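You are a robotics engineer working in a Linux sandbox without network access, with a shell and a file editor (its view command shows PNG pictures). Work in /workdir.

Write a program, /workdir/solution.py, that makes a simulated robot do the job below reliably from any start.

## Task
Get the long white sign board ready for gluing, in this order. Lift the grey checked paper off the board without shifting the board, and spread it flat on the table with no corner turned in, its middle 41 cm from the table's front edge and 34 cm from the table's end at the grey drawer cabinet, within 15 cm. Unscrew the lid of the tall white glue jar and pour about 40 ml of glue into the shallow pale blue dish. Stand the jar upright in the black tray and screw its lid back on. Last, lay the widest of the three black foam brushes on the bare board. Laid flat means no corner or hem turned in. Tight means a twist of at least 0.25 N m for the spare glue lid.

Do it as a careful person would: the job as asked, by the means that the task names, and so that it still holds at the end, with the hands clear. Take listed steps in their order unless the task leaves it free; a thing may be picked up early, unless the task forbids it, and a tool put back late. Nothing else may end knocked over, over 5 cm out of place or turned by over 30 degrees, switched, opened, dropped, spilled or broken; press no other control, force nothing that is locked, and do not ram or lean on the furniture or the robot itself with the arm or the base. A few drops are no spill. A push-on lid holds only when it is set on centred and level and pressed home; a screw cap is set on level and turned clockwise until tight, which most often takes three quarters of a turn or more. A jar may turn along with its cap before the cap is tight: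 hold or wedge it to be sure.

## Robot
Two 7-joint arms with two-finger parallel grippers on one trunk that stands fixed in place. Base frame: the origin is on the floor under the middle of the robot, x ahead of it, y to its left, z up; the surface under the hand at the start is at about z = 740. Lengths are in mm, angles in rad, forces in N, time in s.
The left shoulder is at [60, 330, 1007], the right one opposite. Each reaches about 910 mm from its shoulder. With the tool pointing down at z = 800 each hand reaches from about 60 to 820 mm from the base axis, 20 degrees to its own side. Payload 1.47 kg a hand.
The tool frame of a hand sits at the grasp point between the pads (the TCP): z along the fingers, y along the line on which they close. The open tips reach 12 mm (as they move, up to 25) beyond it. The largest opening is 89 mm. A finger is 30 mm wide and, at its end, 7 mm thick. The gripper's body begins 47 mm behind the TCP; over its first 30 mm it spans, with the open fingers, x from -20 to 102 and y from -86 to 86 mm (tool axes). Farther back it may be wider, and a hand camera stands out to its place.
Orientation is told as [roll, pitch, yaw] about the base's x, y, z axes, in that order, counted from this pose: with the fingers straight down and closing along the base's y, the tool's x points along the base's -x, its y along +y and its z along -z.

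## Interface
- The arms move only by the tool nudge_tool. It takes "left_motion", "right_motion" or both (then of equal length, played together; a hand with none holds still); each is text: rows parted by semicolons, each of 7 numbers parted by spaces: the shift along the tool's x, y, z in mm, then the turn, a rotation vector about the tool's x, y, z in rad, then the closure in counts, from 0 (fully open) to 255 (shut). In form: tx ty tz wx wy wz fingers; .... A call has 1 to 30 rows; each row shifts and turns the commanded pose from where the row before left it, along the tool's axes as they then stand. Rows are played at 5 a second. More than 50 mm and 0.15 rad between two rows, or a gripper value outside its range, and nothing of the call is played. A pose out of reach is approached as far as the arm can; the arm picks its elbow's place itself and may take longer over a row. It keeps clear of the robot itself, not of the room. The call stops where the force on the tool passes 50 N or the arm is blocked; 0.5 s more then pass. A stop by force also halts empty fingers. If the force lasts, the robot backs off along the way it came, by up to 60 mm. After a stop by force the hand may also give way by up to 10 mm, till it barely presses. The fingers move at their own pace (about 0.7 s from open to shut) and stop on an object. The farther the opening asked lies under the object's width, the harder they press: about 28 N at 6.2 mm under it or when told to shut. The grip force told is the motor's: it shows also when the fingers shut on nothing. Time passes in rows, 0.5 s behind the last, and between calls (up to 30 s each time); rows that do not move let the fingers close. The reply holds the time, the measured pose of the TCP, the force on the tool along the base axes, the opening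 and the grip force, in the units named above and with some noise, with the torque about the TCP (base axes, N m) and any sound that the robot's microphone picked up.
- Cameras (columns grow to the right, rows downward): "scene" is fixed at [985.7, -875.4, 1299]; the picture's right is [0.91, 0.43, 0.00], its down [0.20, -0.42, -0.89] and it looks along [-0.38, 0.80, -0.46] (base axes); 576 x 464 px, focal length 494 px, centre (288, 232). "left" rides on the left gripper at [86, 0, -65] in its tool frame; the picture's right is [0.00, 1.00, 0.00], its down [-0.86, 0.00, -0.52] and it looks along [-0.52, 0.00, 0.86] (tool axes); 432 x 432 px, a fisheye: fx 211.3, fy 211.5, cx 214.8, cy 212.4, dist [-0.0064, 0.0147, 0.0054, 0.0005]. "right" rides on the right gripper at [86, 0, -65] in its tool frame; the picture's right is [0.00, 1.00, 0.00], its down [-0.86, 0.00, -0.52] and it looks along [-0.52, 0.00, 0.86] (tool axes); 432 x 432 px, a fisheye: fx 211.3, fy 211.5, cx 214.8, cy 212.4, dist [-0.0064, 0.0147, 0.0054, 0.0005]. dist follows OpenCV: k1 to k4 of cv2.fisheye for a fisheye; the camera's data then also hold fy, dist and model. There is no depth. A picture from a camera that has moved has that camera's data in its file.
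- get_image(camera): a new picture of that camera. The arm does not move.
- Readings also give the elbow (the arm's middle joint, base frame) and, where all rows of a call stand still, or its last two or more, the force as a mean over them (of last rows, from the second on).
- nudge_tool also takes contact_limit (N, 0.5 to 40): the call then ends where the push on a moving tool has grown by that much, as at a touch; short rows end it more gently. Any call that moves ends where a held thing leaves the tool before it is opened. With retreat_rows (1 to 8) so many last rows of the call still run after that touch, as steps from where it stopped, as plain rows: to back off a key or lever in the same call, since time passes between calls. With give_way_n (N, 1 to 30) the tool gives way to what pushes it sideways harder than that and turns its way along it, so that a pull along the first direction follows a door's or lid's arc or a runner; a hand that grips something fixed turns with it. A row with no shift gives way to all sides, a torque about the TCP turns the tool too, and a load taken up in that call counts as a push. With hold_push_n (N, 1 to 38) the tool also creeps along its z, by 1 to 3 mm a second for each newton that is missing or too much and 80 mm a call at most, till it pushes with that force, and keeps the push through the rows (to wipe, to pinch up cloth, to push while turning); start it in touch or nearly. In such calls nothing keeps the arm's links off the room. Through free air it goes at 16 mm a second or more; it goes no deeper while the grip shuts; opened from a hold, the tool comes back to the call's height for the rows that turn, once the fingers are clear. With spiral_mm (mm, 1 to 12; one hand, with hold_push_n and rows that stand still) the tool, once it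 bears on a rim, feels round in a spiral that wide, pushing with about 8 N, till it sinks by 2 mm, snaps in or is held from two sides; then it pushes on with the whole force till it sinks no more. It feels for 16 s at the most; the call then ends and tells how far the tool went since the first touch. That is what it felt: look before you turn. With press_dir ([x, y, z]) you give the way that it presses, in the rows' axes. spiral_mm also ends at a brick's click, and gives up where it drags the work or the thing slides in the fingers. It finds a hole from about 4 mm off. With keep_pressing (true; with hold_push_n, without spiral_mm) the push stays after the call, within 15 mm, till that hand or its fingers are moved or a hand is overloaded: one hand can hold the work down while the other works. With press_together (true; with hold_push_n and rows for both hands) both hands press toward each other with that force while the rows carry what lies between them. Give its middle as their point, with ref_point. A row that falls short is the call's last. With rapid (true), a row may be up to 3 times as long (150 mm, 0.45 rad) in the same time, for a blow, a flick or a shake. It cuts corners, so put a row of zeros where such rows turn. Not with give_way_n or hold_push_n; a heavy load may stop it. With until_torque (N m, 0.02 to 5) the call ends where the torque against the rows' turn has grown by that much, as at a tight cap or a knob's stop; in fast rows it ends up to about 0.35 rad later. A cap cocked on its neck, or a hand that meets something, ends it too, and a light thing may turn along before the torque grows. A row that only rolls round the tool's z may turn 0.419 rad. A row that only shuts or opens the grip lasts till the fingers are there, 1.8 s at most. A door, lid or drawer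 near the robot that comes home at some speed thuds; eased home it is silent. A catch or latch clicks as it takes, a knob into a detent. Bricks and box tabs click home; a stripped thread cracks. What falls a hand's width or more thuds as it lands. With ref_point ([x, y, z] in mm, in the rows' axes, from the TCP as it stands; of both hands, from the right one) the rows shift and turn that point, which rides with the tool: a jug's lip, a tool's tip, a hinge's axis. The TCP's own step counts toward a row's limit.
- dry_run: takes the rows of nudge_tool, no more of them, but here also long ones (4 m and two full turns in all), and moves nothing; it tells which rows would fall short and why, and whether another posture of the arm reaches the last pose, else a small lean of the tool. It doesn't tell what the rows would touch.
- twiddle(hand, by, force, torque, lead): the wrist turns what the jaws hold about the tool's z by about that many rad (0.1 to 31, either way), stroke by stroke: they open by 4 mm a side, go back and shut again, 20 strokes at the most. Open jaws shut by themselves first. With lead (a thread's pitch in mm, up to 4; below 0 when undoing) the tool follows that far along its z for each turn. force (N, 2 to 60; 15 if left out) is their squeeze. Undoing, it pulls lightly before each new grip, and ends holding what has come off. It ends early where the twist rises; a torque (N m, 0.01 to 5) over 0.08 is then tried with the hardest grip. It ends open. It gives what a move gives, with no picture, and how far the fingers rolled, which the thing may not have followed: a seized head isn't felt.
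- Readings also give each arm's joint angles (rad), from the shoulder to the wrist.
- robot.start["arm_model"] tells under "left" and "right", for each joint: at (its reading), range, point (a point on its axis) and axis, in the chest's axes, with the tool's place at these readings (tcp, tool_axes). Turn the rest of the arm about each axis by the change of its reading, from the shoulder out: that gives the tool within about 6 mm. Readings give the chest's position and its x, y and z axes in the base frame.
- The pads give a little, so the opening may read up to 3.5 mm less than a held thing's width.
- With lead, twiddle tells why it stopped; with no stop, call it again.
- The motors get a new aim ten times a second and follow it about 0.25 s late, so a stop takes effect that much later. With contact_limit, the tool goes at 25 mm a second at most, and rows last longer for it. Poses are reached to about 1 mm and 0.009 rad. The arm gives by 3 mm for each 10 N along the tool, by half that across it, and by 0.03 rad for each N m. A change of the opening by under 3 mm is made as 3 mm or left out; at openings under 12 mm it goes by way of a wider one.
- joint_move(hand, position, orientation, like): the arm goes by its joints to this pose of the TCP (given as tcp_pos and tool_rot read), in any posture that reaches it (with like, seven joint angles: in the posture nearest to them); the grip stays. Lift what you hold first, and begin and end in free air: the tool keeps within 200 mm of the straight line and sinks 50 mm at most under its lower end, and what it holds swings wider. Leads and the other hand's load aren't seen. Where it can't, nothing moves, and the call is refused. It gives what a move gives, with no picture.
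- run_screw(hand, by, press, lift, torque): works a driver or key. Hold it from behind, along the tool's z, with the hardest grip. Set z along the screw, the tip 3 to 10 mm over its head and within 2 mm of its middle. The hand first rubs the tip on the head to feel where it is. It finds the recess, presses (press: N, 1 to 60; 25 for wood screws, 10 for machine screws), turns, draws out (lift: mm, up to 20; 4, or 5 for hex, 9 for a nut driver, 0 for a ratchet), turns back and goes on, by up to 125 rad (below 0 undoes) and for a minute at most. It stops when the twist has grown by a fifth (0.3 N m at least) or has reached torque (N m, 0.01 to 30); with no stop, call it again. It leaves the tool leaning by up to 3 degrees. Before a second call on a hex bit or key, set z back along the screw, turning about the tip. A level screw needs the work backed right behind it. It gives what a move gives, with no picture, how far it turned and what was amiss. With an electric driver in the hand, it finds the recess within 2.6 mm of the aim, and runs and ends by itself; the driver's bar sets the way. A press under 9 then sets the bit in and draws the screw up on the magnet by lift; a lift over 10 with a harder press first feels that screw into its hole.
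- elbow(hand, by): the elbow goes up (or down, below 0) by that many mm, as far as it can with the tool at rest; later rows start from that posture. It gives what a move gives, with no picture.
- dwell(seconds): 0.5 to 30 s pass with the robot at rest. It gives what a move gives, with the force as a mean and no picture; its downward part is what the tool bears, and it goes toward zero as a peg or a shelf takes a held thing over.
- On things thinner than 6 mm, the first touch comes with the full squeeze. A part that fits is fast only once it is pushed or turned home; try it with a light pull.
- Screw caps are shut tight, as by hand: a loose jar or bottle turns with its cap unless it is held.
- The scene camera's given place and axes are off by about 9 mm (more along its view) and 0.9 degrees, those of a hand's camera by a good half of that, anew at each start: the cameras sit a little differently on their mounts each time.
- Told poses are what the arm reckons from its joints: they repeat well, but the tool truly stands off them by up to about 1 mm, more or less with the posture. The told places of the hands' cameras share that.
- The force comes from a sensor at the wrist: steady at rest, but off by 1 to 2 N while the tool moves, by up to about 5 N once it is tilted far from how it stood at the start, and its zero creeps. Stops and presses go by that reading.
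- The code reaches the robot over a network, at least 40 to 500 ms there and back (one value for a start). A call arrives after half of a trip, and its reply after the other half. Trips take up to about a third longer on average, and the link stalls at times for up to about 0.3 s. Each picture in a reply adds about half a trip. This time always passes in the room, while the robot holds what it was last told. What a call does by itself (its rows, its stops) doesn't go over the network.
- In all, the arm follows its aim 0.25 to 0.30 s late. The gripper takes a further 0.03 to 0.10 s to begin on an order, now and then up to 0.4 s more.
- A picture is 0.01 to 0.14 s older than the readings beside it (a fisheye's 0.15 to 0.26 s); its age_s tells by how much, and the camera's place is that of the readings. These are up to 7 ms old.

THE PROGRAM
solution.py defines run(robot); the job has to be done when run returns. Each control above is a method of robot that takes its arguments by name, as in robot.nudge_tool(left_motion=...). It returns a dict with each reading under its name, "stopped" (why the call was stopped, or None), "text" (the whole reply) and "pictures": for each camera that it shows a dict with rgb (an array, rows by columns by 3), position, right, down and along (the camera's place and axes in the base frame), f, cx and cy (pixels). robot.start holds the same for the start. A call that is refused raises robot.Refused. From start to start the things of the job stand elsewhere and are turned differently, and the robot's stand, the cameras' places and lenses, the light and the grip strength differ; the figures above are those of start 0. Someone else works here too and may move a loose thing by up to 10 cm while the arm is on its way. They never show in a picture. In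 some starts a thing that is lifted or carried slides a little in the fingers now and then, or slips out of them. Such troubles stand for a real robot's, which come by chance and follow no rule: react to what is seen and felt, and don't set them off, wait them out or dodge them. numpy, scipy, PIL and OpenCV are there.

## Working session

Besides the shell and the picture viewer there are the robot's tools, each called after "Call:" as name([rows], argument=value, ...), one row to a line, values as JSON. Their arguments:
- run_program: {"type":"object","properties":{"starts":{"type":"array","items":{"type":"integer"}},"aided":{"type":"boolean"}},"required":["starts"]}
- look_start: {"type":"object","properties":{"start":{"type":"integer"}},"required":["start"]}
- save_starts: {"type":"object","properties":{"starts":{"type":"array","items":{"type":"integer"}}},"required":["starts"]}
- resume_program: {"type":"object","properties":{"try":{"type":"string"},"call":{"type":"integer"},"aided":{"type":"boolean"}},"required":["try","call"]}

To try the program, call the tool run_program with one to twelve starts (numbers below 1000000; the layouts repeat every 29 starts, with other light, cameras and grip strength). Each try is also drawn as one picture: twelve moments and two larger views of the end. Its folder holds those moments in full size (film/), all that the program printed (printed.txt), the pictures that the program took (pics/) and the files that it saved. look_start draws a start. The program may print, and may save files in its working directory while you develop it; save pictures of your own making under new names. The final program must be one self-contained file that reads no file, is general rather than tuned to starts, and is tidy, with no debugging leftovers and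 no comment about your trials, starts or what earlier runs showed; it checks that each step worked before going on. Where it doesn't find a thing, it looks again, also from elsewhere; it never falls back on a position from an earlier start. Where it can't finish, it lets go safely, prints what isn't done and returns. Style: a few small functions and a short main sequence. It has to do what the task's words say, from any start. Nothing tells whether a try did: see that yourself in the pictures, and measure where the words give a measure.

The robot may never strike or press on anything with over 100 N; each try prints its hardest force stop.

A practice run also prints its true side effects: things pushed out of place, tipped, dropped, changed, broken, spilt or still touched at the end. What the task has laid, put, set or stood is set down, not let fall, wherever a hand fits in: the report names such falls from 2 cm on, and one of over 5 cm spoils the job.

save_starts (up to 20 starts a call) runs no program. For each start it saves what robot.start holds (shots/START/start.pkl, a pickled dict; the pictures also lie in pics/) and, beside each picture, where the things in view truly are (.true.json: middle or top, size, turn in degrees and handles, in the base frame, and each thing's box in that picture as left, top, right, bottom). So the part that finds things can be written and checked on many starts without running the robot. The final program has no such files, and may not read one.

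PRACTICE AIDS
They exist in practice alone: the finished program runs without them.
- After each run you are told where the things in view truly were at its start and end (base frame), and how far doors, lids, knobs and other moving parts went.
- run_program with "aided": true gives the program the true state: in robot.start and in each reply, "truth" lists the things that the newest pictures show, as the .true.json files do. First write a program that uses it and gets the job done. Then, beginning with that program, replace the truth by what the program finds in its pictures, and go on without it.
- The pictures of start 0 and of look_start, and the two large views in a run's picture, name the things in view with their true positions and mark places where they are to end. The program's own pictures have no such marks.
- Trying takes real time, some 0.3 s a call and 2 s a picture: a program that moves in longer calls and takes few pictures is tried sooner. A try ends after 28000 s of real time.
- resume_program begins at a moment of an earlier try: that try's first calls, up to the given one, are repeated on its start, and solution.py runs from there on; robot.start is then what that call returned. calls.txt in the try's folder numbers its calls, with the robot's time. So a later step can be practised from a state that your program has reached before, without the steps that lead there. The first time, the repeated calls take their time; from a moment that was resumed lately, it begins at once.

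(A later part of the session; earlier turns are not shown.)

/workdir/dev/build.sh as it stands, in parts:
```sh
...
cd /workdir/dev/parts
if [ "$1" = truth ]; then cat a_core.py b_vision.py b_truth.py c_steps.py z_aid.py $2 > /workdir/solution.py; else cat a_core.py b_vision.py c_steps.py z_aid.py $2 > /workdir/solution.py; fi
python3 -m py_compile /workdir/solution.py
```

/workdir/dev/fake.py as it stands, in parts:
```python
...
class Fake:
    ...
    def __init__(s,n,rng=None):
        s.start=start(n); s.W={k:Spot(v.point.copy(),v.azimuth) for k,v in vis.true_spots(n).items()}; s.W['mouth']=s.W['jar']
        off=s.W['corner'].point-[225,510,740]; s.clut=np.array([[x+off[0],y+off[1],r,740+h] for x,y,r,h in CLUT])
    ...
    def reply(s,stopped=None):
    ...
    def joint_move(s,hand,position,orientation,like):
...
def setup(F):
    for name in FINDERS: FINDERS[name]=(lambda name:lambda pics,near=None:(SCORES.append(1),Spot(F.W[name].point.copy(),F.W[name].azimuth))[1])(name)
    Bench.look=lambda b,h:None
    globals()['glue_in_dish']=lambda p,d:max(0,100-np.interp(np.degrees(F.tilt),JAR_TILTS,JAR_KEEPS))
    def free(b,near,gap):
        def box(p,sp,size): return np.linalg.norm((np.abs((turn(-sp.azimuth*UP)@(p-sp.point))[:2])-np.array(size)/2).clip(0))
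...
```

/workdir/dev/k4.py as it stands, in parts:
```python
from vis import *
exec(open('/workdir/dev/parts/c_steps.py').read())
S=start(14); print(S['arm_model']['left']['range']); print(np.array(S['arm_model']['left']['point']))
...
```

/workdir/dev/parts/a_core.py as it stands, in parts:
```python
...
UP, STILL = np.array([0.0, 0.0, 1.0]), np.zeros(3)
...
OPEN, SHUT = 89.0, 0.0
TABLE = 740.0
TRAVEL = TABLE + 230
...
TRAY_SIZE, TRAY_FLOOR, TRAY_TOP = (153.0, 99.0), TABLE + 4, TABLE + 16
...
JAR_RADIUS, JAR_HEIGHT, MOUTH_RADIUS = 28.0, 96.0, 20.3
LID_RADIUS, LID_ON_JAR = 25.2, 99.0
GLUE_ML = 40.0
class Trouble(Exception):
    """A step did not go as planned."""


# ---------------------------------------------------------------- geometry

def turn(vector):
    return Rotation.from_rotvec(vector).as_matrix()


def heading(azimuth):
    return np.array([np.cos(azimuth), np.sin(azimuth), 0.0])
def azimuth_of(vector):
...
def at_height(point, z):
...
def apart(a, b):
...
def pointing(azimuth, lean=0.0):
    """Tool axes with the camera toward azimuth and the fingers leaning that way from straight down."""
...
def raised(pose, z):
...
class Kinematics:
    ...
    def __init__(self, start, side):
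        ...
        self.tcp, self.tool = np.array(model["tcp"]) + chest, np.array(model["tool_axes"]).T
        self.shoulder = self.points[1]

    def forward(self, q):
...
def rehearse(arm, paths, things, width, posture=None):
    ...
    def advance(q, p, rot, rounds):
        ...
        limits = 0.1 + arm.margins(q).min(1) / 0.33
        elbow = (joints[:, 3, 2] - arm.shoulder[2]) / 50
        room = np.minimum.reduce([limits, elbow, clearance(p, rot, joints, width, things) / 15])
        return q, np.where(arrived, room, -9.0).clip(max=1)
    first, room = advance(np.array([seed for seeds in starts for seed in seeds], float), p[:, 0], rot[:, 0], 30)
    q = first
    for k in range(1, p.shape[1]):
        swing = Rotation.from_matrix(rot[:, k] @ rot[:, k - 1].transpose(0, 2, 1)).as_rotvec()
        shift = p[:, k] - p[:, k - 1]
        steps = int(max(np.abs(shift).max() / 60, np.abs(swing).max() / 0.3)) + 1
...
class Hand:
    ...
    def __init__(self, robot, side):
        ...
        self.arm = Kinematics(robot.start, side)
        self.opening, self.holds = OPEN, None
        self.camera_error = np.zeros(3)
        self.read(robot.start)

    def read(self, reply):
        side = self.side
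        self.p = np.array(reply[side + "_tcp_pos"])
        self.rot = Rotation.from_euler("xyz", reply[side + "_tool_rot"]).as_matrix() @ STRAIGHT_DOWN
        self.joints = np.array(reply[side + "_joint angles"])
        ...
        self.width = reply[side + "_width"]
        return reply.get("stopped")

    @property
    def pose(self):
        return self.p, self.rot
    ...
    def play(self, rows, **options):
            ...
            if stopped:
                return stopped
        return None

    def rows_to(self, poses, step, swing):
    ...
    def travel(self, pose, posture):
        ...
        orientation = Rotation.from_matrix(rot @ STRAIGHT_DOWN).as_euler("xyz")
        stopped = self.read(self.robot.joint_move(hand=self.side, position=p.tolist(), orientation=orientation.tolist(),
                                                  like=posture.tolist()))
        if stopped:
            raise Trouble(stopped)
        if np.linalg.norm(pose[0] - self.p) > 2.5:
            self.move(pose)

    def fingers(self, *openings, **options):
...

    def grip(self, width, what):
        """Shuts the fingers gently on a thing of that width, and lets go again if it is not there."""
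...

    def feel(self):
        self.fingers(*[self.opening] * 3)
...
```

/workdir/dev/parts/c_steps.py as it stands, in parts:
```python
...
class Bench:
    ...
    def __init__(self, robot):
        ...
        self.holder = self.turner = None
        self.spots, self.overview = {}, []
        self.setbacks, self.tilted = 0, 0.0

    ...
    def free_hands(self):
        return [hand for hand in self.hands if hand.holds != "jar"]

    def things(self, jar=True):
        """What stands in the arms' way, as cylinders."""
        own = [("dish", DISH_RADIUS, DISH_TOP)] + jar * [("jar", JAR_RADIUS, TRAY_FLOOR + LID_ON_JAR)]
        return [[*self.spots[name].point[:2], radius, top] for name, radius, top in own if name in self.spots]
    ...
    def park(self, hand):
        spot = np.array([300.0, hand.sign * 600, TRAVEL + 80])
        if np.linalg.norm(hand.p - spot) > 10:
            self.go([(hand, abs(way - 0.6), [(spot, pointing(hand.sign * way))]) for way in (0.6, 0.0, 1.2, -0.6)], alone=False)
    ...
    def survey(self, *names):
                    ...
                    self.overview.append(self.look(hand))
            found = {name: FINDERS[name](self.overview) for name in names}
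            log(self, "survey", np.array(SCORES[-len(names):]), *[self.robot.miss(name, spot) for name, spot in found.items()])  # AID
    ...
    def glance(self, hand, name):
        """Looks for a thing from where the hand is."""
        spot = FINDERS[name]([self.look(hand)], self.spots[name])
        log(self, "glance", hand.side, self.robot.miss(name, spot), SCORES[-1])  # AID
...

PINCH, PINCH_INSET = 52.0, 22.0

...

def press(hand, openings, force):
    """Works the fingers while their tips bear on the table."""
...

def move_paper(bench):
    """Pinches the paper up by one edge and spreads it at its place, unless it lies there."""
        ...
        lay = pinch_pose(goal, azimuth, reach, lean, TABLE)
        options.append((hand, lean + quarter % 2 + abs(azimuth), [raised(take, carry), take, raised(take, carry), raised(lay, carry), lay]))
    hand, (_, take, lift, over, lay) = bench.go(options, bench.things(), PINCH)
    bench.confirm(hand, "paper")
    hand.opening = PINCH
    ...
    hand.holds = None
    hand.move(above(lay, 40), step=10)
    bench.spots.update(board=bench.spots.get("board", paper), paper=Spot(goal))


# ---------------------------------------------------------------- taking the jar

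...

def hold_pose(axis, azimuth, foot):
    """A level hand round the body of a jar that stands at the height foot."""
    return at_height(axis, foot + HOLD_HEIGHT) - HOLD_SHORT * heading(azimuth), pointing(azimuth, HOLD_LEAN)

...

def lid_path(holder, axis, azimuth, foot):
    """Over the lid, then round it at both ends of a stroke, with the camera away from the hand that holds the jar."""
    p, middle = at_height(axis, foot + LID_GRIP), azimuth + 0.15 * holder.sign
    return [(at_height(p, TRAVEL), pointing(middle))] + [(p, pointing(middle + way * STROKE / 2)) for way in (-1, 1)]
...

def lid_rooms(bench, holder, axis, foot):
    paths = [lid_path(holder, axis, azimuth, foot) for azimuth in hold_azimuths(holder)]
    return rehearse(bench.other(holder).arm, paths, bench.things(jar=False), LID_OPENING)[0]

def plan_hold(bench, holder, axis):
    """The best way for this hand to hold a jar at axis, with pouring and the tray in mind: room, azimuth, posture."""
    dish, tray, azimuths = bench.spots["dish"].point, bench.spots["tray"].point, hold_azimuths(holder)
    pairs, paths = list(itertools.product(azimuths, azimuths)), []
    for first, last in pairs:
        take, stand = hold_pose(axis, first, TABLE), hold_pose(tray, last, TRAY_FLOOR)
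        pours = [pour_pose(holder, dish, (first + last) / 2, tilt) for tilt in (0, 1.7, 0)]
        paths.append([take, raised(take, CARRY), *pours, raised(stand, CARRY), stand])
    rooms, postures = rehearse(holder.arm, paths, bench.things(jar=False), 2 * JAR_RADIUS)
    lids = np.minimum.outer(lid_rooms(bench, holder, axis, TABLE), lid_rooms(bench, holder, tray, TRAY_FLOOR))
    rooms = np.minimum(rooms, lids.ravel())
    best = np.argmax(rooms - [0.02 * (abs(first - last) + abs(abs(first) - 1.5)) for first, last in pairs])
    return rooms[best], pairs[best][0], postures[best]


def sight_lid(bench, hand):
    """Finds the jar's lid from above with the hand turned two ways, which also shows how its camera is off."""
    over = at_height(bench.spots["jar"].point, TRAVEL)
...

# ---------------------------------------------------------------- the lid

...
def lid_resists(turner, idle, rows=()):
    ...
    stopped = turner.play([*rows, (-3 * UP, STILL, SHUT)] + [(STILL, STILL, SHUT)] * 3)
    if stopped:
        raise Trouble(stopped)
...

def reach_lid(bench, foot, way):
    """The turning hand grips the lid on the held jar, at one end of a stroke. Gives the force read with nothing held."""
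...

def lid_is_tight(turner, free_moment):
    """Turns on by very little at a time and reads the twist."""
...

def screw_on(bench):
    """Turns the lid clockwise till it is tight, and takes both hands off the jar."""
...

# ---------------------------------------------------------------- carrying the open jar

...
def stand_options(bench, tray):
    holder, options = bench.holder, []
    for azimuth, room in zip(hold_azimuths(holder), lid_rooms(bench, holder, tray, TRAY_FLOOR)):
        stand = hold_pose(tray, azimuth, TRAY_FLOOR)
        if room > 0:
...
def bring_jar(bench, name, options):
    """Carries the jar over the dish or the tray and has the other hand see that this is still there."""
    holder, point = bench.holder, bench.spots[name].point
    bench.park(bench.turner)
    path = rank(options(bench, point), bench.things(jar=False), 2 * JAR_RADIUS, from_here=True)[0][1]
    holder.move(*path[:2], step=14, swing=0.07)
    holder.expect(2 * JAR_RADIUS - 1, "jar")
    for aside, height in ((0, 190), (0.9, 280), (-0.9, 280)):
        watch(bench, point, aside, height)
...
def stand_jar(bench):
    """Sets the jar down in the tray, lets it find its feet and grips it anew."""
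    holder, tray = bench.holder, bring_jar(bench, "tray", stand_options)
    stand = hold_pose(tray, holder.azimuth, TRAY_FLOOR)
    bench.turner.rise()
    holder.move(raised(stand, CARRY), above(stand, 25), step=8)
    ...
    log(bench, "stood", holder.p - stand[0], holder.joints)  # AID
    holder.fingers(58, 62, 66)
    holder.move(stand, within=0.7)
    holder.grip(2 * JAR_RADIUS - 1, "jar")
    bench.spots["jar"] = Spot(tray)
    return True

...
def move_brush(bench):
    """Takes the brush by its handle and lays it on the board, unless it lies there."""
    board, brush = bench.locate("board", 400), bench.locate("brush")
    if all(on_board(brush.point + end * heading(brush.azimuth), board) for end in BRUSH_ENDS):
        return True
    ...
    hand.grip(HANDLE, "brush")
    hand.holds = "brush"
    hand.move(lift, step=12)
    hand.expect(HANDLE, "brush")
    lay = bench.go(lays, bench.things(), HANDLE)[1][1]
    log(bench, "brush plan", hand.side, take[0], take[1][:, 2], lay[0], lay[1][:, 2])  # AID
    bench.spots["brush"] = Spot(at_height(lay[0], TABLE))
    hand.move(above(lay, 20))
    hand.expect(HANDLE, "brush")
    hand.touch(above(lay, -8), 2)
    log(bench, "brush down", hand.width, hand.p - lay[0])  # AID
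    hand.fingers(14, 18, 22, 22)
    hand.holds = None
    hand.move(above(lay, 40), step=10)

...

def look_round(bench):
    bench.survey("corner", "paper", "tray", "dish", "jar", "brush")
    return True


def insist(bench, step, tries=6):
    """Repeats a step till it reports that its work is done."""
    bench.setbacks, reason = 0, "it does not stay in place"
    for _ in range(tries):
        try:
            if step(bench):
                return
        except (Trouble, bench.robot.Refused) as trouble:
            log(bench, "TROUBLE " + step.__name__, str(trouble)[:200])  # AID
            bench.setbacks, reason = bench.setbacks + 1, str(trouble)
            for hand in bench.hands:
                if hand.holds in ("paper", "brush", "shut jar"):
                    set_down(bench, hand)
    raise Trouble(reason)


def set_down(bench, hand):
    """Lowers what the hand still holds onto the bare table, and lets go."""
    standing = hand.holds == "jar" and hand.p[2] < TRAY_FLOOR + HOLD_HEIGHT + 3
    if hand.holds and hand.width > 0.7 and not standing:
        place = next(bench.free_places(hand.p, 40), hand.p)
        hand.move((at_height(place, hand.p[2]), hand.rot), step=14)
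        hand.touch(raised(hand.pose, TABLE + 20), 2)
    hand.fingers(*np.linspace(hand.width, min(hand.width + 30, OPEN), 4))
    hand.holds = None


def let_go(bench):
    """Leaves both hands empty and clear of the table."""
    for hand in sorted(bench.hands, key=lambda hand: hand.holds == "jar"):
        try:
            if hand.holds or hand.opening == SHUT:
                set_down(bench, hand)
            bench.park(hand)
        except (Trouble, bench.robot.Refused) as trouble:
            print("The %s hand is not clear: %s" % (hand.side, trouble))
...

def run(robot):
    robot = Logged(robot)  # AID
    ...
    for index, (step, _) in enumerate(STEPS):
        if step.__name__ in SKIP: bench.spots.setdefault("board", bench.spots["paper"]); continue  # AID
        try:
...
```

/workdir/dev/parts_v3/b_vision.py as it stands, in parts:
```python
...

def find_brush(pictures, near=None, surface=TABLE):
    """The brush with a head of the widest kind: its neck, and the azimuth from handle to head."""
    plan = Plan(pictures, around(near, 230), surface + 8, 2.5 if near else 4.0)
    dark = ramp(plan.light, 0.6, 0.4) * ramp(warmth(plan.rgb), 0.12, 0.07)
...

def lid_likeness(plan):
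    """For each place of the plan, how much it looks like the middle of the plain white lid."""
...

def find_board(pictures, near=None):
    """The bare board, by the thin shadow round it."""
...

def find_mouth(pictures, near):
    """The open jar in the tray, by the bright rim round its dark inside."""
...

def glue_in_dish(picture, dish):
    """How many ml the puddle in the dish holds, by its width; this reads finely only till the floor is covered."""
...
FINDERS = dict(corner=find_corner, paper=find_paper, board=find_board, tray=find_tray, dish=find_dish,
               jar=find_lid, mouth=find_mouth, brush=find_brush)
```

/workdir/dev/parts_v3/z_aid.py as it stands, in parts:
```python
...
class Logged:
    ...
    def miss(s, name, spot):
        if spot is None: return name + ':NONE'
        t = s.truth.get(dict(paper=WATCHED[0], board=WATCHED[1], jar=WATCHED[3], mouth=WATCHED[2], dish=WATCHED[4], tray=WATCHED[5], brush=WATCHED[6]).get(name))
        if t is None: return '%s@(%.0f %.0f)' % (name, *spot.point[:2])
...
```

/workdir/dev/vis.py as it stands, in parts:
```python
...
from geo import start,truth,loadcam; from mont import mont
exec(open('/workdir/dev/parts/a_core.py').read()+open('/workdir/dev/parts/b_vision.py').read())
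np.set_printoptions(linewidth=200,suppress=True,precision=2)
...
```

View /workdir/v/a.png

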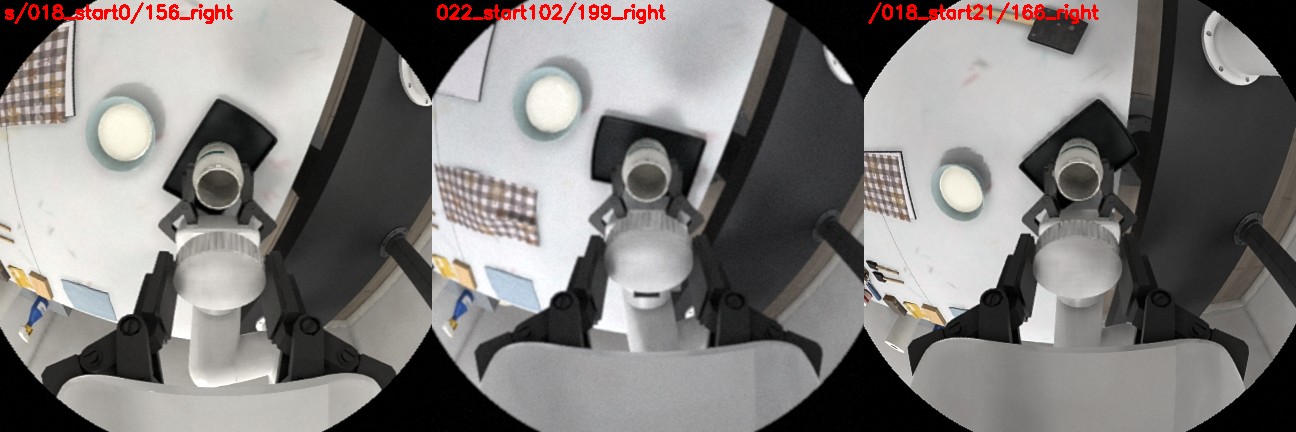

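```bash
cd /workdir/dev; python3 - <<'EOF'
def load(name):
    global s,p
    p='/workdir/dev/parts/'+name; s=open(p).read()
def save(): open(p,'w').write(s)
def rep(a,b,n=1):
    global s
    assert s.count(a)==n,(a,s.count(a))
    s=s.replace(a,b)
def between(a,b,new):
    global s
    i=s.index(a); j=s.index(b,i) if b else len(s); s=s[:i]+new+s[j:]

load('a_core.py')
rep('LID_RADIUS, LID_ON_JAR = 25.2, 99.0','LID_RADIUS, LID_HEIGHT, LID_ON_JAR = 25.2, 14.0, 99.0')
rep('''    """A step did not go as planned."""
''','''    """A step did not go as planned."""


class Dropped(Trouble):
    """A thing has left the fingers."""

    def __init__(self, name, point):
        super().__init__("the %s slipped out of the fingers" % name)
        self.name, self.point = name, point
''')
rep('''        self.shoulder = self.points[1]
''','''        self.shoulder, self.refused = self.points[1], []
''')
rep('''        elbow = (joints[:, 3, 2] - arm.shoulder[2]) / 50
''','''        elbow = np.minimum((joints[:, 3, 2] - arm.shoulder[2]) / 50, (np.hypot(joints[:, 3, 0] + 40, joints[:, 3, 1]) - 165) / 25)
''')
rep('''    q = first
''','''    q = first
    for refused in arm.refused:
        room[np.abs(first - refused).max(1) < 0.15] = -9.0
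''')
rep('''        self.opening, self.holds = OPEN, None
''','''        self.opening, self.holds, self.held_width = OPEN, None, 0.0
''')
rep('''    def read(self, reply):
        side = self.side
''','''    def read(self, reply):
        """Takes over a reply's readings, notices a lost load, and gives any other reason for a stop."""
        side, stopped = self.side, reply.get("stopped") or ""
''')
rep('''        return reply.get("stopped")
''','''        emptied = "left the tool" in stopped
        if self.holds and (emptied or self.width < self.held_width / 2):
            name, self.holds = self.holds, None
            raise Dropped(name, self.p)
        return "" if emptied else stopped
''')
rep('''                return stopped
        return None
''','''                return stopped
        return ""
''')
between('''        stopped = self.read(self.robot.joint_move(''','''        if stopped:''','''        try:
            stopped = self.read(self.robot.joint_move(hand=self.side, position=p.tolist(), orientation=orientation.tolist(),
                                                      like=posture.tolist()))
        except self.robot.Refused:
            self.arm.refused.append(posture)
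            raise
''')
between('    def grip(self','    def feel(','''    def grip(self, width, name):
        """Shuts the fingers gently on a thing of that width."""
        self.fingers(width + 8, width + 4, width, width - 4, SHUT, SHUT)
        self.expect(width, name)

    def expect(self, width, name):
        if abs(self.width - width) > 4:
            raise Trouble("the %s is not between the fingers" % name)

    def carry(self, name):
        """From now on every reading is checked for the thing in the fingers."""
        self.holds, self.held_width = name, self.width

    def release(self, *openings):
        self.holds = None
        self.fingers(*openings)

''')
save()

load('b_vision.py')
between('def lid_likeness(','def find_board(','''def ring_mean(plan, image, inner, outer, along=None):
    """For each place of the plan, a map's mean over a ring round it, or the mean of its outward part along an axis."""
    axis = np.arange(-16, 17) * plan.cell
    offsets = np.stack(np.meshgrid(axis, axis, indexing="ij"), -1)
    radii = np.linalg.norm(offsets, axis=-1).clip(1e-6)
    where = (radii >= inner) & (radii < outer)
    kernel = where / where.sum() * (1 if along is None else offsets[..., along] / radii)
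    return cv2.filter2D(np.float32(image), -1, np.float32(kernel))


def round_edge(plan, radius):
    """How surely it gets lighter outward across a circle round each place of the plan; and the plan's steepness."""
    slope = np.stack(np.gradient(plan.blur(plan.light, 1.2), plan.cell), -1) * ndimage.binary_erosion(plan.known, iterations=3)[..., None]
    steep = np.linalg.norm(slope, axis=-1)
    return sum(ring_mean(plan, slope[..., k] / (steep + 0.006), radius - 1.8, radius + 1.8, k) for k in (0, 1)), steep


def lid_likeness(plan):
    edge, steep = round_edge(plan, LID_RADIUS)
    flaws = ramp(steep, 0.004, 0.02) + ramp(plan.blur(plan.light, 1.2), 0.8, 0.6) + ramp(np.abs(plan.blur(teal(plan.rgb), 3)), 0.015, 0.04)
    in_dish = ring_mean(plan, ramp(teal(plan.rgb), 0.02, 0.045), LID_RADIUS + 3, LID_RADIUS + 9)
    return -edge - ring_mean(plan, flaws, 0, LID_RADIUS - 6) - 0.5 * in_dish


def mouth_likeness(plan):
    return round_edge(plan, MOUTH_RADIUS - 1)[0] - ring_mean(plan, ramp(plan.light, 0.12, 0.05), 0, MOUTH_RADIUS)


def find_round(pictures, near, height, likeness, least, radius, measure):
    """A round face at that height over what it stands on; in a single picture its edge is fitted finely."""
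    foot = near.point[2] if near else TABLE
    plans = [Plan([picture], around(near, 170), foot + height, 2.2) for picture in pictures]
    shown = np.array([ring_mean(plan, plan.known, 0, radius + 4) > 0.97 for plan in plans])
    score = (np.array([likeness(plan) for plan in plans]) * shown).sum(0) / np.sqrt(shown.sum(0).clip(1))
    cell = np.unravel_index(score.argmax(), score.shape)
    SCORES.append(score[cell])  # AID
    if score[cell] < least:
        return None
    centre = np.array([plans[0].x[cell], plans[0].y[cell], foot + height])
    if len(pictures) == 1:
        centre = fit_circle(pictures[0], centre, radius, measure, 4.0)[0]
    return Spot(at_height(centre, foot))


def find_shut_jar(pictures, near=None):
    return find_round(pictures, near, LID_ON_JAR, lid_likeness, 0.25, LID_RADIUS, brightness)


def find_loose_lid(pictures, near=None):
    return find_round(pictures, near, LID_HEIGHT, lid_likeness, 0.25, LID_RADIUS, brightness)


def find_open_jar(pictures, near=None):
    """The jar's mouth, by the bright rim round its dark inside."""
    return find_round(pictures, near, JAR_HEIGHT, mouth_likeness, 0.45, MOUTH_RADIUS, lambda rgb: -brightness(rgb))


''')
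between('def find_mouth(','def glue_in_dish(','')
rep('jar=find_lid, mouth=find_mouth, brush=find_brush)','jar=find_shut_jar, lid=find_loose_lid, brush=find_brush)')
rep('def find_brush(pictures, near=None, surface=TABLE):','def find_brush(pictures, near=None):')
rep('surface + 8, 2.5','TABLE + 10, 2.5')
save()

load('c_steps.py')
rep('''        self.spots, self.overview = {}, []
''','''        self.spots, self.overview, self.jar_open = {}, [], False
''')
rep('''        return [hand for hand in self.hands if hand.holds != "jar"]
''','''        return [hand for hand in self.hands if hand.holds != "jar"]

    def find(self, name, pictures, near=None):
        return (find_open_jar if name == "jar" and self.jar_open else FINDERS[name])(pictures, near)
''')
rep('FINDERS[name](self.overview)','self.find(name, self.overview)')
rep('FINDERS[name]([self.look(hand)], self.spots[name])','self.find(name, [self.look(hand)], self.spots[name])')
rep('''        spot = np.array([300.0, hand.sign * 600, TRAVEL + 80])
''','''        end = self.spots["corner"].point[1] - 90 if hand.holds else np.inf
        spot = np.array([300.0, min(hand.sign * 600, end), TRAVEL + 80])
''')
rep('PINCH, PINCH_INSET = 52.0, 22.0','PINCH, PINCH_INSET = 40.0, 22.0')
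between('def press(hand','def move_paper(','''def pinch(hand, take, effort):
    """Gathers a fold between the fingers while their tips bear on the sheet; wider and harder with more effort."""
    hand.opening = PINCH + 6 * effort
    hand.move(above(take, 12))
    hand.touch(above(take, -12))
    hand.fingers(*[hand.opening] * 3, *np.linspace(hand.opening, SHUT, 8), SHUT, SHUT, SHUT,
                 hold_push_n=6 + 2 * effort, press_dir=(hand.rot.T @ -UP).tolist())


def spread(hand, lay):
    """Sets the pinched sheet down, lets it spring open and presses the fold flat."""
    hand.touch(above(lay, -12), 2)
    hand.release(14, 22, 30, 30)
    hand.move(above(lay, 45), step=10)
    hand.fingers(SHUT, SHUT)
    hand.touch(above(lay, -12), 6)
    hand.move(above(lay, 60), step=10)


''')
rep('lean + quarter % 2 + abs(azimuth)','lean + 0.3 * (quarter % 2 == 0) + abs(azimuth)')
between('''    bench.confirm(hand, "paper")''','# ---------------------------------------------------------------- taking the jar','''    bench.confirm(hand, "paper", 30)
    pinch(hand, take, min(bench.setbacks, 2))
    hand.move(lift, step=10)
    log(bench, "paper lifted", hand.side, hand.width, take[1][:, 2])  # AID
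    if hand.width < 0.7:
        raise Trouble("the paper did not come along")
    hand.carry("paper")
    hand.move(over, above(lay, 14), step=18, swing=0.07)
    bench.spots["paper"] = Spot(goal)
    spread(hand, lay)


''')
between('def plan_hold(','def sight_lid(','''def plan_hold(bench, holder, axis):
    """The best way for this hand to hold a jar at axis, with pouring and the tray in mind: room, azimuth, posture."""
    dish, tray, azimuths = bench.spots["dish"].point, at_height(bench.spots["tray"].point, TRAY_FLOOR), hold_azimuths(holder)
    pairs, paths = list(itertools.product(azimuths, azimuths)), []
    for first, last in pairs:
        take, stand = hold_pose(axis, first), hold_pose(tray, last)
        pours = [pour_pose(holder, dish, (first + last) / 2, tilt) for tilt in (0, 1.7, 0)]
        paths.append([take, raised(take, CARRY), *pours, raised(stand, CARRY), stand])
    rooms, postures = rehearse(holder.arm, paths, bench.things(jar=False), 2 * JAR_RADIUS)
    only_passing = bench.jar_open and axis[2] < TRAY_FLOOR
    lids = np.ones(len(azimuths)) if only_passing else lid_rooms(bench, holder, axis)
    rooms = np.minimum(rooms, np.minimum.outer(lids, lid_rooms(bench, holder, tray)).ravel())
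    best = np.argmax(rooms - [0.02 * (abs(first - last) + abs(abs(first) - 1.5)) for first, last in pairs])
    return rooms[best], pairs[best][0], postures[best]


''')
rep('''def hold_pose(axis, azimuth, foot):
    """A level hand round the body of a jar that stands at the height foot."""
    return at_height(axis, foot + HOLD_HEIGHT) - HOLD_SHORT''','''def hold_pose(foot, azimuth):
    """A level hand round the body of a standing jar."""
    return foot + HOLD_HEIGHT * UP - HOLD_SHORT''')
rep('def lid_path(holder, axis, azimuth, foot):','def lid_path(holder, foot, azimuth):')
rep('p, middle = at_height(axis, foot + LID_GRIP), azimuth','p, middle = foot + LID_GRIP * UP, azimuth')
rep('''def lid_rooms(bench, holder, axis, foot):
    paths = [lid_path(holder, axis, azimuth, foot)''','''def lid_rooms(bench, holder, foot):
    paths = [lid_path(holder, foot, azimuth)''')
s=s.replace('def plan_hold(bench, holder, axis):','def plan_hold(bench, holder, foot):').replace('hold a jar at axis, with','hold a jar that stands there, with').replace('hold_pose(axis, first)','hold_pose(foot, first)').replace('and axis[2] < TRAY','and foot[2] < TRAY').replace('lid_rooms(bench, holder, axis)','lid_rooms(bench, holder, foot)')
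between('def sight_lid(','# ---------------------------------------------------------------- the lid','''def sight(bench, hand, name):
    """Finds the jar or its lid from above with the hand turned two ways, which also shows how its camera is off."""
    over = at_height(bench.spots[name].point, TRAVEL)
    azimuth = azimuth_of(over - hand.arm.shoulder)
    options = [(hand, 0.1 * abs(swing), [(over, pointing(azimuth + swing + way)) for way in (-0.55, 0.55)]) for swing in (0, -0.8, 0.8)]
    path = bench.go(options)[1]
    first, first_rot = bench.confirm(hand, name, 25), hand.rot
    hand.move(path[1])
    second = bench.confirm(hand, name)
    error = np.linalg.solve((hand.rot - first_rot)[:2, :2], (second.point - first.point)[:2])
    hand.camera_error[:2] += error
    second.point[:2] -= hand.rot[:2, :2] @ error
    log(bench, "calibrated", hand.camera_error, bench.robot.miss(name, second))  # AID
    return second.point


def grip_lid(hand, pose):
    """Comes down round the lid and grips it. Gives the force that was read with nothing held."""
    hand.opening = LID_OPENING
    hand.move(above(pose, 32), within=0.6)
    if hand.touch(pose):
        raise Trouble("the fingers do not get round the lid")
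    idle = hand.feel()
    hand.grip(2 * LID_RADIUS, "lid")
    return idle


def shift_jar(bench, place):
    """Carries the shut jar by its lid to a place where a hand gets at its body."""
    hand = min(bench.hands, key=lambda hand: apart(hand.arm.shoulder, bench.spots["jar"].point))
    take = sight(bench, hand, "jar") + LID_GRIP * UP, hand.rot
    lay = place + LID_GRIP * UP, hand.rot
    grip_lid(hand, take)
    hand.carry("jar")
    hand.move(above(take, 40), above(lay, 40), above(lay, 15), step=10)
    hand.touch(above(lay, -8), 2)
    hand.release(56, LID_OPENING, OPEN)
    bench.spots["jar"] = Spot(place)


def choose_hold(bench):
    """Chooses the hand that is to hold the jar, after shifting the shut jar if it stands badly for both."""
    jar, plans = bench.spots["jar"].point, []
    hands, others = ([bench.holder], []) if bench.holder else (bench.hands, bench.free_places(jar, JAR_RADIUS + 20))
    for place in (jar, *itertools.islice(others, 24)):
        plans += [(*plan_hold(bench, hand, place), hand, place) for hand in hands]
        room, azimuth, posture, holder, place = max(plans, key=lambda plan: plan[0] + 0.1 * (plan[4] is jar))
        if room > 0.33:
            break
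    if room < 0:
        raise Trouble("no hand gets at the jar")
    log(bench, "hold plan", holder.side, room, azimuth, posture, place - jar)  # AID
    if place is not jar:
        shift_jar(bench, place)
    return holder, azimuth, posture


def hold_jar(bench):
    """One hand takes hold of the jar's body where it stands, unless it has it; the other is to turn the lid."""
    if bench.holder and bench.holder.holds:
        return
    if bench.setbacks:
        bench.locate("jar", 330)
    holder, azimuth, posture = choose_hold(bench)
    turner = bench.other(holder)
    take = hold_pose(sight(bench, turner, "jar"), azimuth)
    bench.park(turner)
    holder.opening = OPEN
    holder.travel(above(take, LID_ON_JAR + 40 - HOLD_HEIGHT), posture)
    if holder.touch(take):
        raise Trouble("the fingers do not get round the jar")
    holder.move(take, within=0.7)
    holder.grip(2 * JAR_RADIUS - 1, "jar")
    holder.carry("jar")
    bench.holder, bench.turner = holder, turner
    log(bench, "jar held", holder.width, holder.joints)  # AID


''')
between('def reach_lid(','def lid_is_tight(','''def over_jar(bench, end):
    """The turning hand looks at the held jar from above. Gives its pose round the lid, at that end of a stroke."""
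    holder, turner = bench.holder, bench.turner
    bench.go([(turner, 0, lid_path(holder, bench.spots["jar"].point, holder.azimuth))])
    return lid_path(holder, bench.confirm(turner, "jar", 8).point, holder.azimuth)[end]


def unscrew(bench):
    """Turns the lid back stroke by stroke till it comes away."""
    hold_jar(bench)
    turner, rows = bench.turner, []
    idle = grip_lid(turner, over_jar(bench, 1))
    for _ in range(20):
        held = lid_resists(turner, idle, rows + roll_rows(-STROKE, SHUT, -PITCH * STROKE / (2 * np.pi)))
        log(bench, "pull", turner.width, turner.force - idle, turner.p[2])  # AID
        if not held and not turner.touch(above(turner.pose, 16), 6):
            turner.expect(2 * LID_RADIUS, "lid")
            turner.carry("lid")
            bench.jar_open = True
            turner.rise()
            return True
        rows = [(3 * UP, STILL, SHUT)] + regrip_rows(STROKE)
    raise Trouble("the lid does not come off")


def fetch_lid(bench):
    """Picks the lid up from the table, with the other hand off the jar meanwhile."""
    turner = bench.turner
    set_down(bench, bench.holder)
    bench.locate("lid")
    p = sight(bench, turner, "lid") + (LID_HEIGHT + LID_GRIP - LID_ON_JAR) * UP
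    options = [(turner, 0, [(at_height(p, TRAVEL), pointing(azimuth)), (p, pointing(azimuth))]) for azimuth in np.arange(12) * np.pi / 6]
    grip_lid(turner, bench.go(options, bench.things(), LID_OPENING)[1][1])
    turner.carry("lid")
    turner.rise()


def seat_lid(bench):
    """Sets the lid on the jar's neck, feeling round for it if it lands on the rim, and grips it anew."""
    turner, seat = bench.turner, above(over_jar(bench, 2), PITCH)
    turner.move(above(seat, 24), within=0.5)
    bench.look(bench.holder), bench.look(turner)  # AID
    turner.touch(above(seat, -4), 3)
    log(bench, "lid set", turner.p - seat[0], turner.width); bench.robot.tell("spare glue lid", "spare glue jar")  # AID
    if turner.p[2] > seat[0][2] + 2.5:
        turner.fingers(SHUT, SHUT, SHUT, hold_push_n=8, spiral_mm=6)
        log(bench, "spiral", turner.p - seat[0]); bench.robot.tell("spare glue lid")  # AID
    turner.release(56, LID_OPENING)
    bench.jar_open = False
    turner.move(seat, step=4, within=0.7)
    idle = turner.feel()
    turner.grip(2 * LID_RADIUS, "lid")
    return idle


''')
between('def screw_on(','# ---------------------------------------------------------------- carrying the open jar','''def tighten(bench):
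    """Turns the gripped lid clockwise stroke by stroke. Gives the angle after which it was tight, or None."""
    turner, free_moment, turned = bench.turner, bench.turner.moment, 0.0
    while turned < 11:
        start = turner.rot
        sink = min(PITCH * STROKE / (2 * np.pi), turner.p[2] - TRAY_FLOOR - LID_GRIP)
        stopped = turner.play(roll_rows(STROKE, SHUT, sink, 0.1), until_torque=0.45)
        turner.expect(2 * LID_RADIUS, "lid")
        tight = stopped and lid_is_tight(turner, free_moment)
        stroke = Rotation.from_matrix(start.T @ turner.rot).as_rotvec()[2]
        turned += max(stroke, 0.2)
        log(bench, "screw", turned, turner.p[2], turner.width, stopped and stopped[:20])  # AID
        if tight:
            return turned
        turner.play(regrip_rows(-stroke))
    return None


def screw_on(bench):
    """Screws the lid on tight and takes both hands off the jar. A lid that sits askew is taken off again."""
    if bench.jar_open and not bench.turner.holds:
        fetch_lid(bench)
    hold_jar(bench)
    turner, fresh = bench.turner, bench.jar_open
    idle = seat_lid(bench) if fresh else grip_lid(turner, over_jar(bench, 2))
    turned = tighten(bench)
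    bench.look(bench.holder); bench.robot.tell("spare glue lid", "spare glue jar")  # AID
    sound = turned and turned > 2.5 * fresh and lid_resists(turner, idle)
    turner.release(56, LID_OPENING)
    if not sound:
        unscrew(bench)
        return False
    bench.park(turner)
    set_down(bench, bench.holder)
    return True


''')
rep('''lid_rooms(bench, holder, tray, TRAY_FLOOR)):
        stand = hold_pose(tray, azimuth, TRAY_FLOOR)''','''lid_rooms(bench, holder, foot)):
        stand = hold_pose(foot, azimuth)''')
rep('''    holder, options = bench.holder, []
''','''    holder, foot, options = bench.holder, at_height(tray, TRAY_FLOOR), []
''')
rep('''    holder, point = bench.holder, bench.spots[name].point
    bench.park(bench.turner)
''','''    hold_jar(bench)
    holder, point = bench.holder, bench.spots[name].point
    bench.park(bench.turner)
''')
rep('''    holder.expect(2 * JAR_RADIUS - 1, "jar")
    for aside''','''    for aside''')
rep('''    holder, tray = bench.holder, bring_jar(bench, "tray", stand_options)
    stand = hold_pose(tray, holder.azimuth, TRAY_FLOOR)
''','''    holder, foot = bench.holder, at_height(bring_jar(bench, "tray", stand_options), TRAY_FLOOR)
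    stand = hold_pose(foot, holder.azimuth)
''')
rep('''    holder.fingers(58, 62, 66)
    holder.move(stand, within=0.7)
    holder.grip(2 * JAR_RADIUS - 1, "jar")
    bench.spots["jar"] = Spot(tray)
''','''    bench.spots["jar"] = Spot(foot)
    holder.release(58, 62, 66)
    holder.move(stand, within=0.7)
    holder.grip(2 * JAR_RADIUS - 1, "jar")
    holder.carry("jar")
''')
rep('''    hand.holds = "brush"
    hand.move(lift, step=12)
    hand.expect(HANDLE, "brush")
''','''    hand.carry("brush")
    hand.move(lift, step=12)
''')
rep('''    hand.move(above(lay, 20))
    hand.expect(HANDLE, "brush")
''','''    hand.move(above(lay, 20))
''')
rep('''    hand.fingers(14, 18, 22, 22)
    hand.holds = None
''','''    hand.release(14, 18, 22, 22)
''')
rep('''    """Takes the brush by its handle and lays it on the board, unless it lies there."""
    board, brush = bench.locate("board", 400), bench.locate("brush")
    if all(''','''    """Takes the brush by its handle and lays it on the board, unless it has been laid there."""
    board, brush = bench.locate("board", 400), bench.locate("brush")
    if bench.brush_laid and all(''')
rep('''    hand.move(above(lay, 40), step=10)
''','''    bench.brush_laid = True
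    hand.move(above(lay, 40), step=10)
''')
rep('''    hand.carry("brush")
''','''    hand.carry("brush")
    bench.brush_laid = False
''')
rep('self.spots, self.overview, self.jar_open = {}, [], False','self.spots, self.overview = {}, []\n        self.jar_open = self.brush_laid = False')
between('def look_round(','def run(','''def look_round(bench):
    bench.survey("corner", "paper", "tray", "dish", "jar", "brush")
    bench.spots["board"] = bench.spots["paper"]
    return True


def in_the_air(bench, hand):
    """Whether the hand bears a load that does not stand on anything."""
    standing = hand is bench.holder and hand.holds == "jar" and hand.p[2] < TRAY_FLOOR + HOLD_HEIGHT + 3
    return hand.holds and not standing


def set_down(bench, hand):
    """Lowers any load onto the bare table, lets go and takes the hand up."""
    if in_the_air(bench, hand):
        place = next(bench.free_places(hand.p, 40), hand.p)
        hand.move((at_height(place, hand.p[2]), hand.rot), step=14)
        hand.touch(raised(hand.pose, TABLE + 15), 2)
        bench.spots[hand.holds] = Spot(at_height(place, TABLE))
    if hand.width > 0.7 and hand.p[2] < TRAVEL - 25:
        hand.release(*np.linspace(hand.width + 4, min(hand.width + 34, OPEN), 4))
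    hand.rise()


def step_back(bench):
    """Frees the hands for a new attempt; only the loose lid and the lifted open jar stay in them."""
    for hand in sorted(bench.hands, key=lambda hand: hand is bench.holder):
        if not (bench.jar_open and in_the_air(bench, hand)):
            set_down(bench, hand)


def insist(bench, step, tries=7):
    """Repeats a step till it reports that its work is done."""
    bench.setbacks, reason, failed = 0, "it does not stay as it should", False
    for _ in range(tries):
        try:
            if failed:
                step_back(bench)
            failed = False
            if step(bench):
                return
        except (Trouble, bench.robot.Refused) as trouble:
            log(bench, "TROUBLE " + step.__name__, str(trouble)[:200])  # AID
            bench.setbacks, reason, failed = bench.setbacks + 1, str(trouble), True
            if isinstance(trouble, Dropped):
                bench.spots[trouble.name] = Spot(at_height(trouble.point, TABLE))
    raise Trouble(reason)


def let_go(bench):
    """Leaves both hands empty and clear of the table."""
    for hand in sorted(bench.hands, key=lambda hand: hand is bench.holder):
        try:
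            set_down(bench, hand)
            bench.park(hand)
        except (Trouble, bench.robot.Refused) as trouble:
            print("The %s hand is not clear: %s" % (hand.side, trouble))


STEPS = ((look_round, "find the things"), (move_paper, "spread the paper on the table"), (unscrew, "unscrew the lid"),
         (pour, "pour the glue"), (stand_jar, "stand the jar in the tray"), (screw_on, "screw the lid on"),
         (move_brush, "lay the brush on the board"))


''')
rep('''        if step.__name__ in SKIP: bench.spots.setdefault("board", bench.spots["paper"]); continue  # AID''','''        if step.__name__ in SKIP: continue  # AID''')
save()
load('z_aid.py')
rep("jar=WATCHED[3], mouth=WATCHED[2]","jar=WATCHED[2], lid=WATCHED[3]")
save()

p='/workdir/dev/fake.py'; s=open(p).read()
rep("    Bench.look=lambda b,h:None\n","    Bench.look=lambda b,h:None\n    Bench.find=lambda b,name,pics,near=None:(SCORES.append(1),Spot(at_height(F.W[name].point,near.point[2] if near else 740),F.W[name].azimuth))[1]\n")
rep("; s.W['mouth']=s.W['jar']","")
save()
EOF
bash build.sh dev; OMP_NUM_THREADS=1 python3 fake.py 0 12 | cut -c1-150 | tail -32
```

```text
 162.4 #71 puddle 69 2.02 1
 165.9 #73 puddle 69 2.02 1
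 167.7 #75 puddle 72 14.27 1
 171.2 #77 puddle 72 14.27 1
 177.4 #79 puddle 78.26 39.99 1
 182.2 #81 puddle 45 39.99 1
 197.2 #87 glance right tray@(305 -187) 1
 202.8 #90 stood [-0. -0.  0.] [ 0.76  0.64 -0.01  2.14  1.92  1.26 -2.8 ]
 210.2 #94 glance right jar@(305 -187) 1
 213.8 #96 lid set [0. 0. 0.] 50
      true spare glue lid None None None None
      true spare glue jar None None None None
 222.0 #101 screw 0.8 854.62 50 
 226.6 #103 screw 1.6 854.24 50 
 231.2 #105 screw 2.4 853.87 50 
 235.8 #107 screw 3.2 853.49 50 
 240.4 #109 screw 4.0 853.11 50 
 245.0 #111 screw 4.8 852.73 50 
 249.6 #113 screw 5.6 852.35 50 
   call 115 nudge_tool STOP torque
      twist [0.  0.  0.5]
 255.2 #116 screw 6.25 852.08 50 torque
      true spare glue lid None None None None
      true spare glue jar None None None None
 273.8 #125 glance right board@(903 -234) 1
 278.0 #127 glance right brush@(307 -289) 1
 283.8 #130 glance right brush@(307 -289) 1
 298.6 #137 brush plan right [ 325.12 -290.12  770.32] [-0.29  0.02 -0.96] [ 766.96 -236.37  775.32] [ 0.3   0.01 -0.96]
 301.8 #139 brush down 10 [ 0.  0. -8.]
 310.4 #143 glance right board@(903 -234) 1
 314.6 #145 glance right brush@(785 -236) 1
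12 | t321 calls 148 cpu4 gap99 | hold plan left 0.45 -1.7 [ 1.14  0.69  0.15  1.47  2.25  0.5
```

```bash
cd /workdir/dev; cat > ed.py <<'EOF'
class Ed:
    def __init__(e,name): e.p='/workdir/dev/'+name; e.s=open(e.p).read()
    def __enter__(e): return e
    def __exit__(e,t,*a):
        if t is None: open(e.p,'w').write(e.s)
    def rep(e,a,b,n=1):
        assert e.s.count(a)==n,(a,e.s.count(a)); e.s=e.s.replace(a,b)
    def between(e,a,b,new):
        i=e.s.index(a); j=e.s.index(b,i) if b else len(e.s); e.s=e.s[:i]+new+e.s[j:]
EOF
python3 - <<'EOF'
from ed import Ed
with Ed('parts/a_core.py') as e:
    e.between('''        emptied = "left the tool"''','''    @property
    def pose''','''        if self.holds and self.width < self.held_width / 2:
            name, self.holds = self.holds, None
            raise Dropped(name, self.p)
        if "left the tool" in stopped:
            return self.fingers(*[self.opening] * 4)
        return stopped

''')
with Ed('parts/c_steps.py') as e:
    e.rep('''([bench.holder], []) if bench.holder else (bench.hands,''','''([bench.holder], []) if bench.tilted or bench.jar_open else (bench.hands,''')
    e.rep('''    """Turns the lid back stroke by stroke till it comes away."""
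''','''    """Turns the lid back stroke by stroke till it comes away."""
    if bench.jar_open:
        return True
''')
    e.rep('''    set_down(bench, bench.holder)
    bench.locate("lid")''','''    step_back(bench)
    bench.locate("lid")''')
    e.rep('''    turner.release(56, LID_OPENING)
    bench.jar_open = False
    turner.move(seat, step=4, within=0.7)
    idle = turner.feel()
    turner.grip(2 * LID_RADIUS, "lid")
''','''    turner.release(56, LID_OPENING)
    bench.spots["lid"] = Spot(at_height(seat[0], TABLE))
    turner.move(seat, step=4, within=0.7)
    idle = turner.feel()
    turner.grip(2 * LID_RADIUS, "lid")
    bench.jar_open = False
''')
    e.rep('''        if not (bench.jar_open and in_the_air(bench, hand)):
            set_down(bench, hand)
''','''        if not (bench.jar_open and in_the_air(bench, hand)):
            set_down(bench, hand)
        if hand in bench.free_hands():
            bench.park(hand)
''')
EOF
bash build.sh dev; cat vis.py | head -40; cat t5.py
```

```text
import sys,time,glob; sys.path.insert(0,'/workdir/dev')
from geo import start,truth,loadcam; from mont import mont
exec(open('/workdir/dev/parts/a_core.py').read()+open('/workdir/dev/parts/b_vision.py').read())
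np.set_printoptions(linewidth=200,suppress=True,precision=2)
def true_spots(s):
    T=truth(s%29 if s>=40 else s); o={}
    c=np.array(T['long gingham paper']['own_corners']); e=max([c[1]-c[0],c[2]-c[1]],key=np.linalg.norm); o['paper']=Spot(c.mean(0),azimuth_of(e))
    for k,n,x in (('board','long sign board',np.pi/2),('tray','black drip tray',np.pi/2),('dish','glue dish',0),('jar','spare glue jar',0)):
        o[k]=Spot(at_height(T[n]['centre'],TABLE),np.radians(T[n]['yaw'])+x)
    t=T['wide foam brush']; a=np.radians(t['yaw']); o['brush']=Spot(at_height(t['centre'],TABLE)+45*heading(a),a)
    g=T['left of the table_top']['top']; o['corner']=Spot(np.array([g[0]-410,g[1]+340,TABLE]))
    return o
def pic(p):
    p=dict(p); p['position']=np.array(p['position'],float); return p
def err(name,f,t):
    if f is None: return 999,9
    per={'brush':2*np.pi,'dish':1e-9,'jar':1e-9}.get(name,np.pi)
    return apart(f.point,t.point),abs((f.azimuth-t.azimuth+per/2)%per-per/2)
from sv import *
def toolrot(p):
    r,d,a=[np.array(p[k]) for k in ('right','down','along')]
    c,s=np.cos(CAMERA_PITCH),np.sin(CAMERA_PITCH)
    return np.stack([-c*d-s*a,r,-s*d+c*a],1)
ims=[]; JX,JY=[float(x) for x in [l for l in open('runs/018_start21/printed.txt') if 'calibrated' in l][-1].split('[')[2].split()[:2]]
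for d,side,(a,b,c,m),jar,mouth in (('018_start0','right',(19,21,36,156),(439,-299),(342,-48)),('022_start102','right',(93,95,108,199),(353,-114),(328,-13)),('022_start102','right',(79,82,None,None),(289,-228),None),('022_start101','right',(97,99,113,None),(374,28),None),('018_start21','right',(32,35,50,166),(JX,JY),(286,-116))):
    L=lambda n:loadcam('runs/%s/pics/%03d_%s.png'%(d,n,side))
    near=Spot(np.array([*jar,740.])+[5,5,0]); pa,pb=L(a),L(b); fa,fb=find_lid([pa],near),find_lid([pb],near)
    for q in (pa,pb): im=show(Plan([q],(np.array([*jar,0.]),45),839,0.25)); cv2.circle(im,(180,180),101,(0,0,255),1); ims.append(im)
    e=np.zeros(3); e[:2]=np.linalg.solve((toolrot(pb)-toolrot(pa))[:2,:2],(fb.point-fa.point)[:2])
    print(d,'raw',fa.point[:2]-jar,fb.point[:2]-jar,SCORES[-3::2],'cal',e,'->',(fb.point-toolrot(pb)@e)[:2]-jar)
    if c:
        p=L(c); p['position']=p['position']-toolrot(p)@e; f=find_lid([p],near); print('   held',f and f.point[:2]-jar,SCORES[-1])
    if m:
        p=L(m); p['position']=p['position']-toolrot(p)@e
        for R in (20.0,):
            MOUTH_RADIUS=R; import vis; vis.MOUTH_RADIUS=R
            f=find_mouth([p],Spot(np.array([*mouth,740.])+[3,-4,0])); print('   mouth',R,f and f.point[:2]-mouth,SCORES[-1])
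        im=show(Plan([p],(np.array([*mouth,0.]),45),840,0.25)); cv2.circle(im,(180,180),82,(0,0,255),1); ims.append(im)
mont(ims,'v/a.png',5,0.8,range(20))
```

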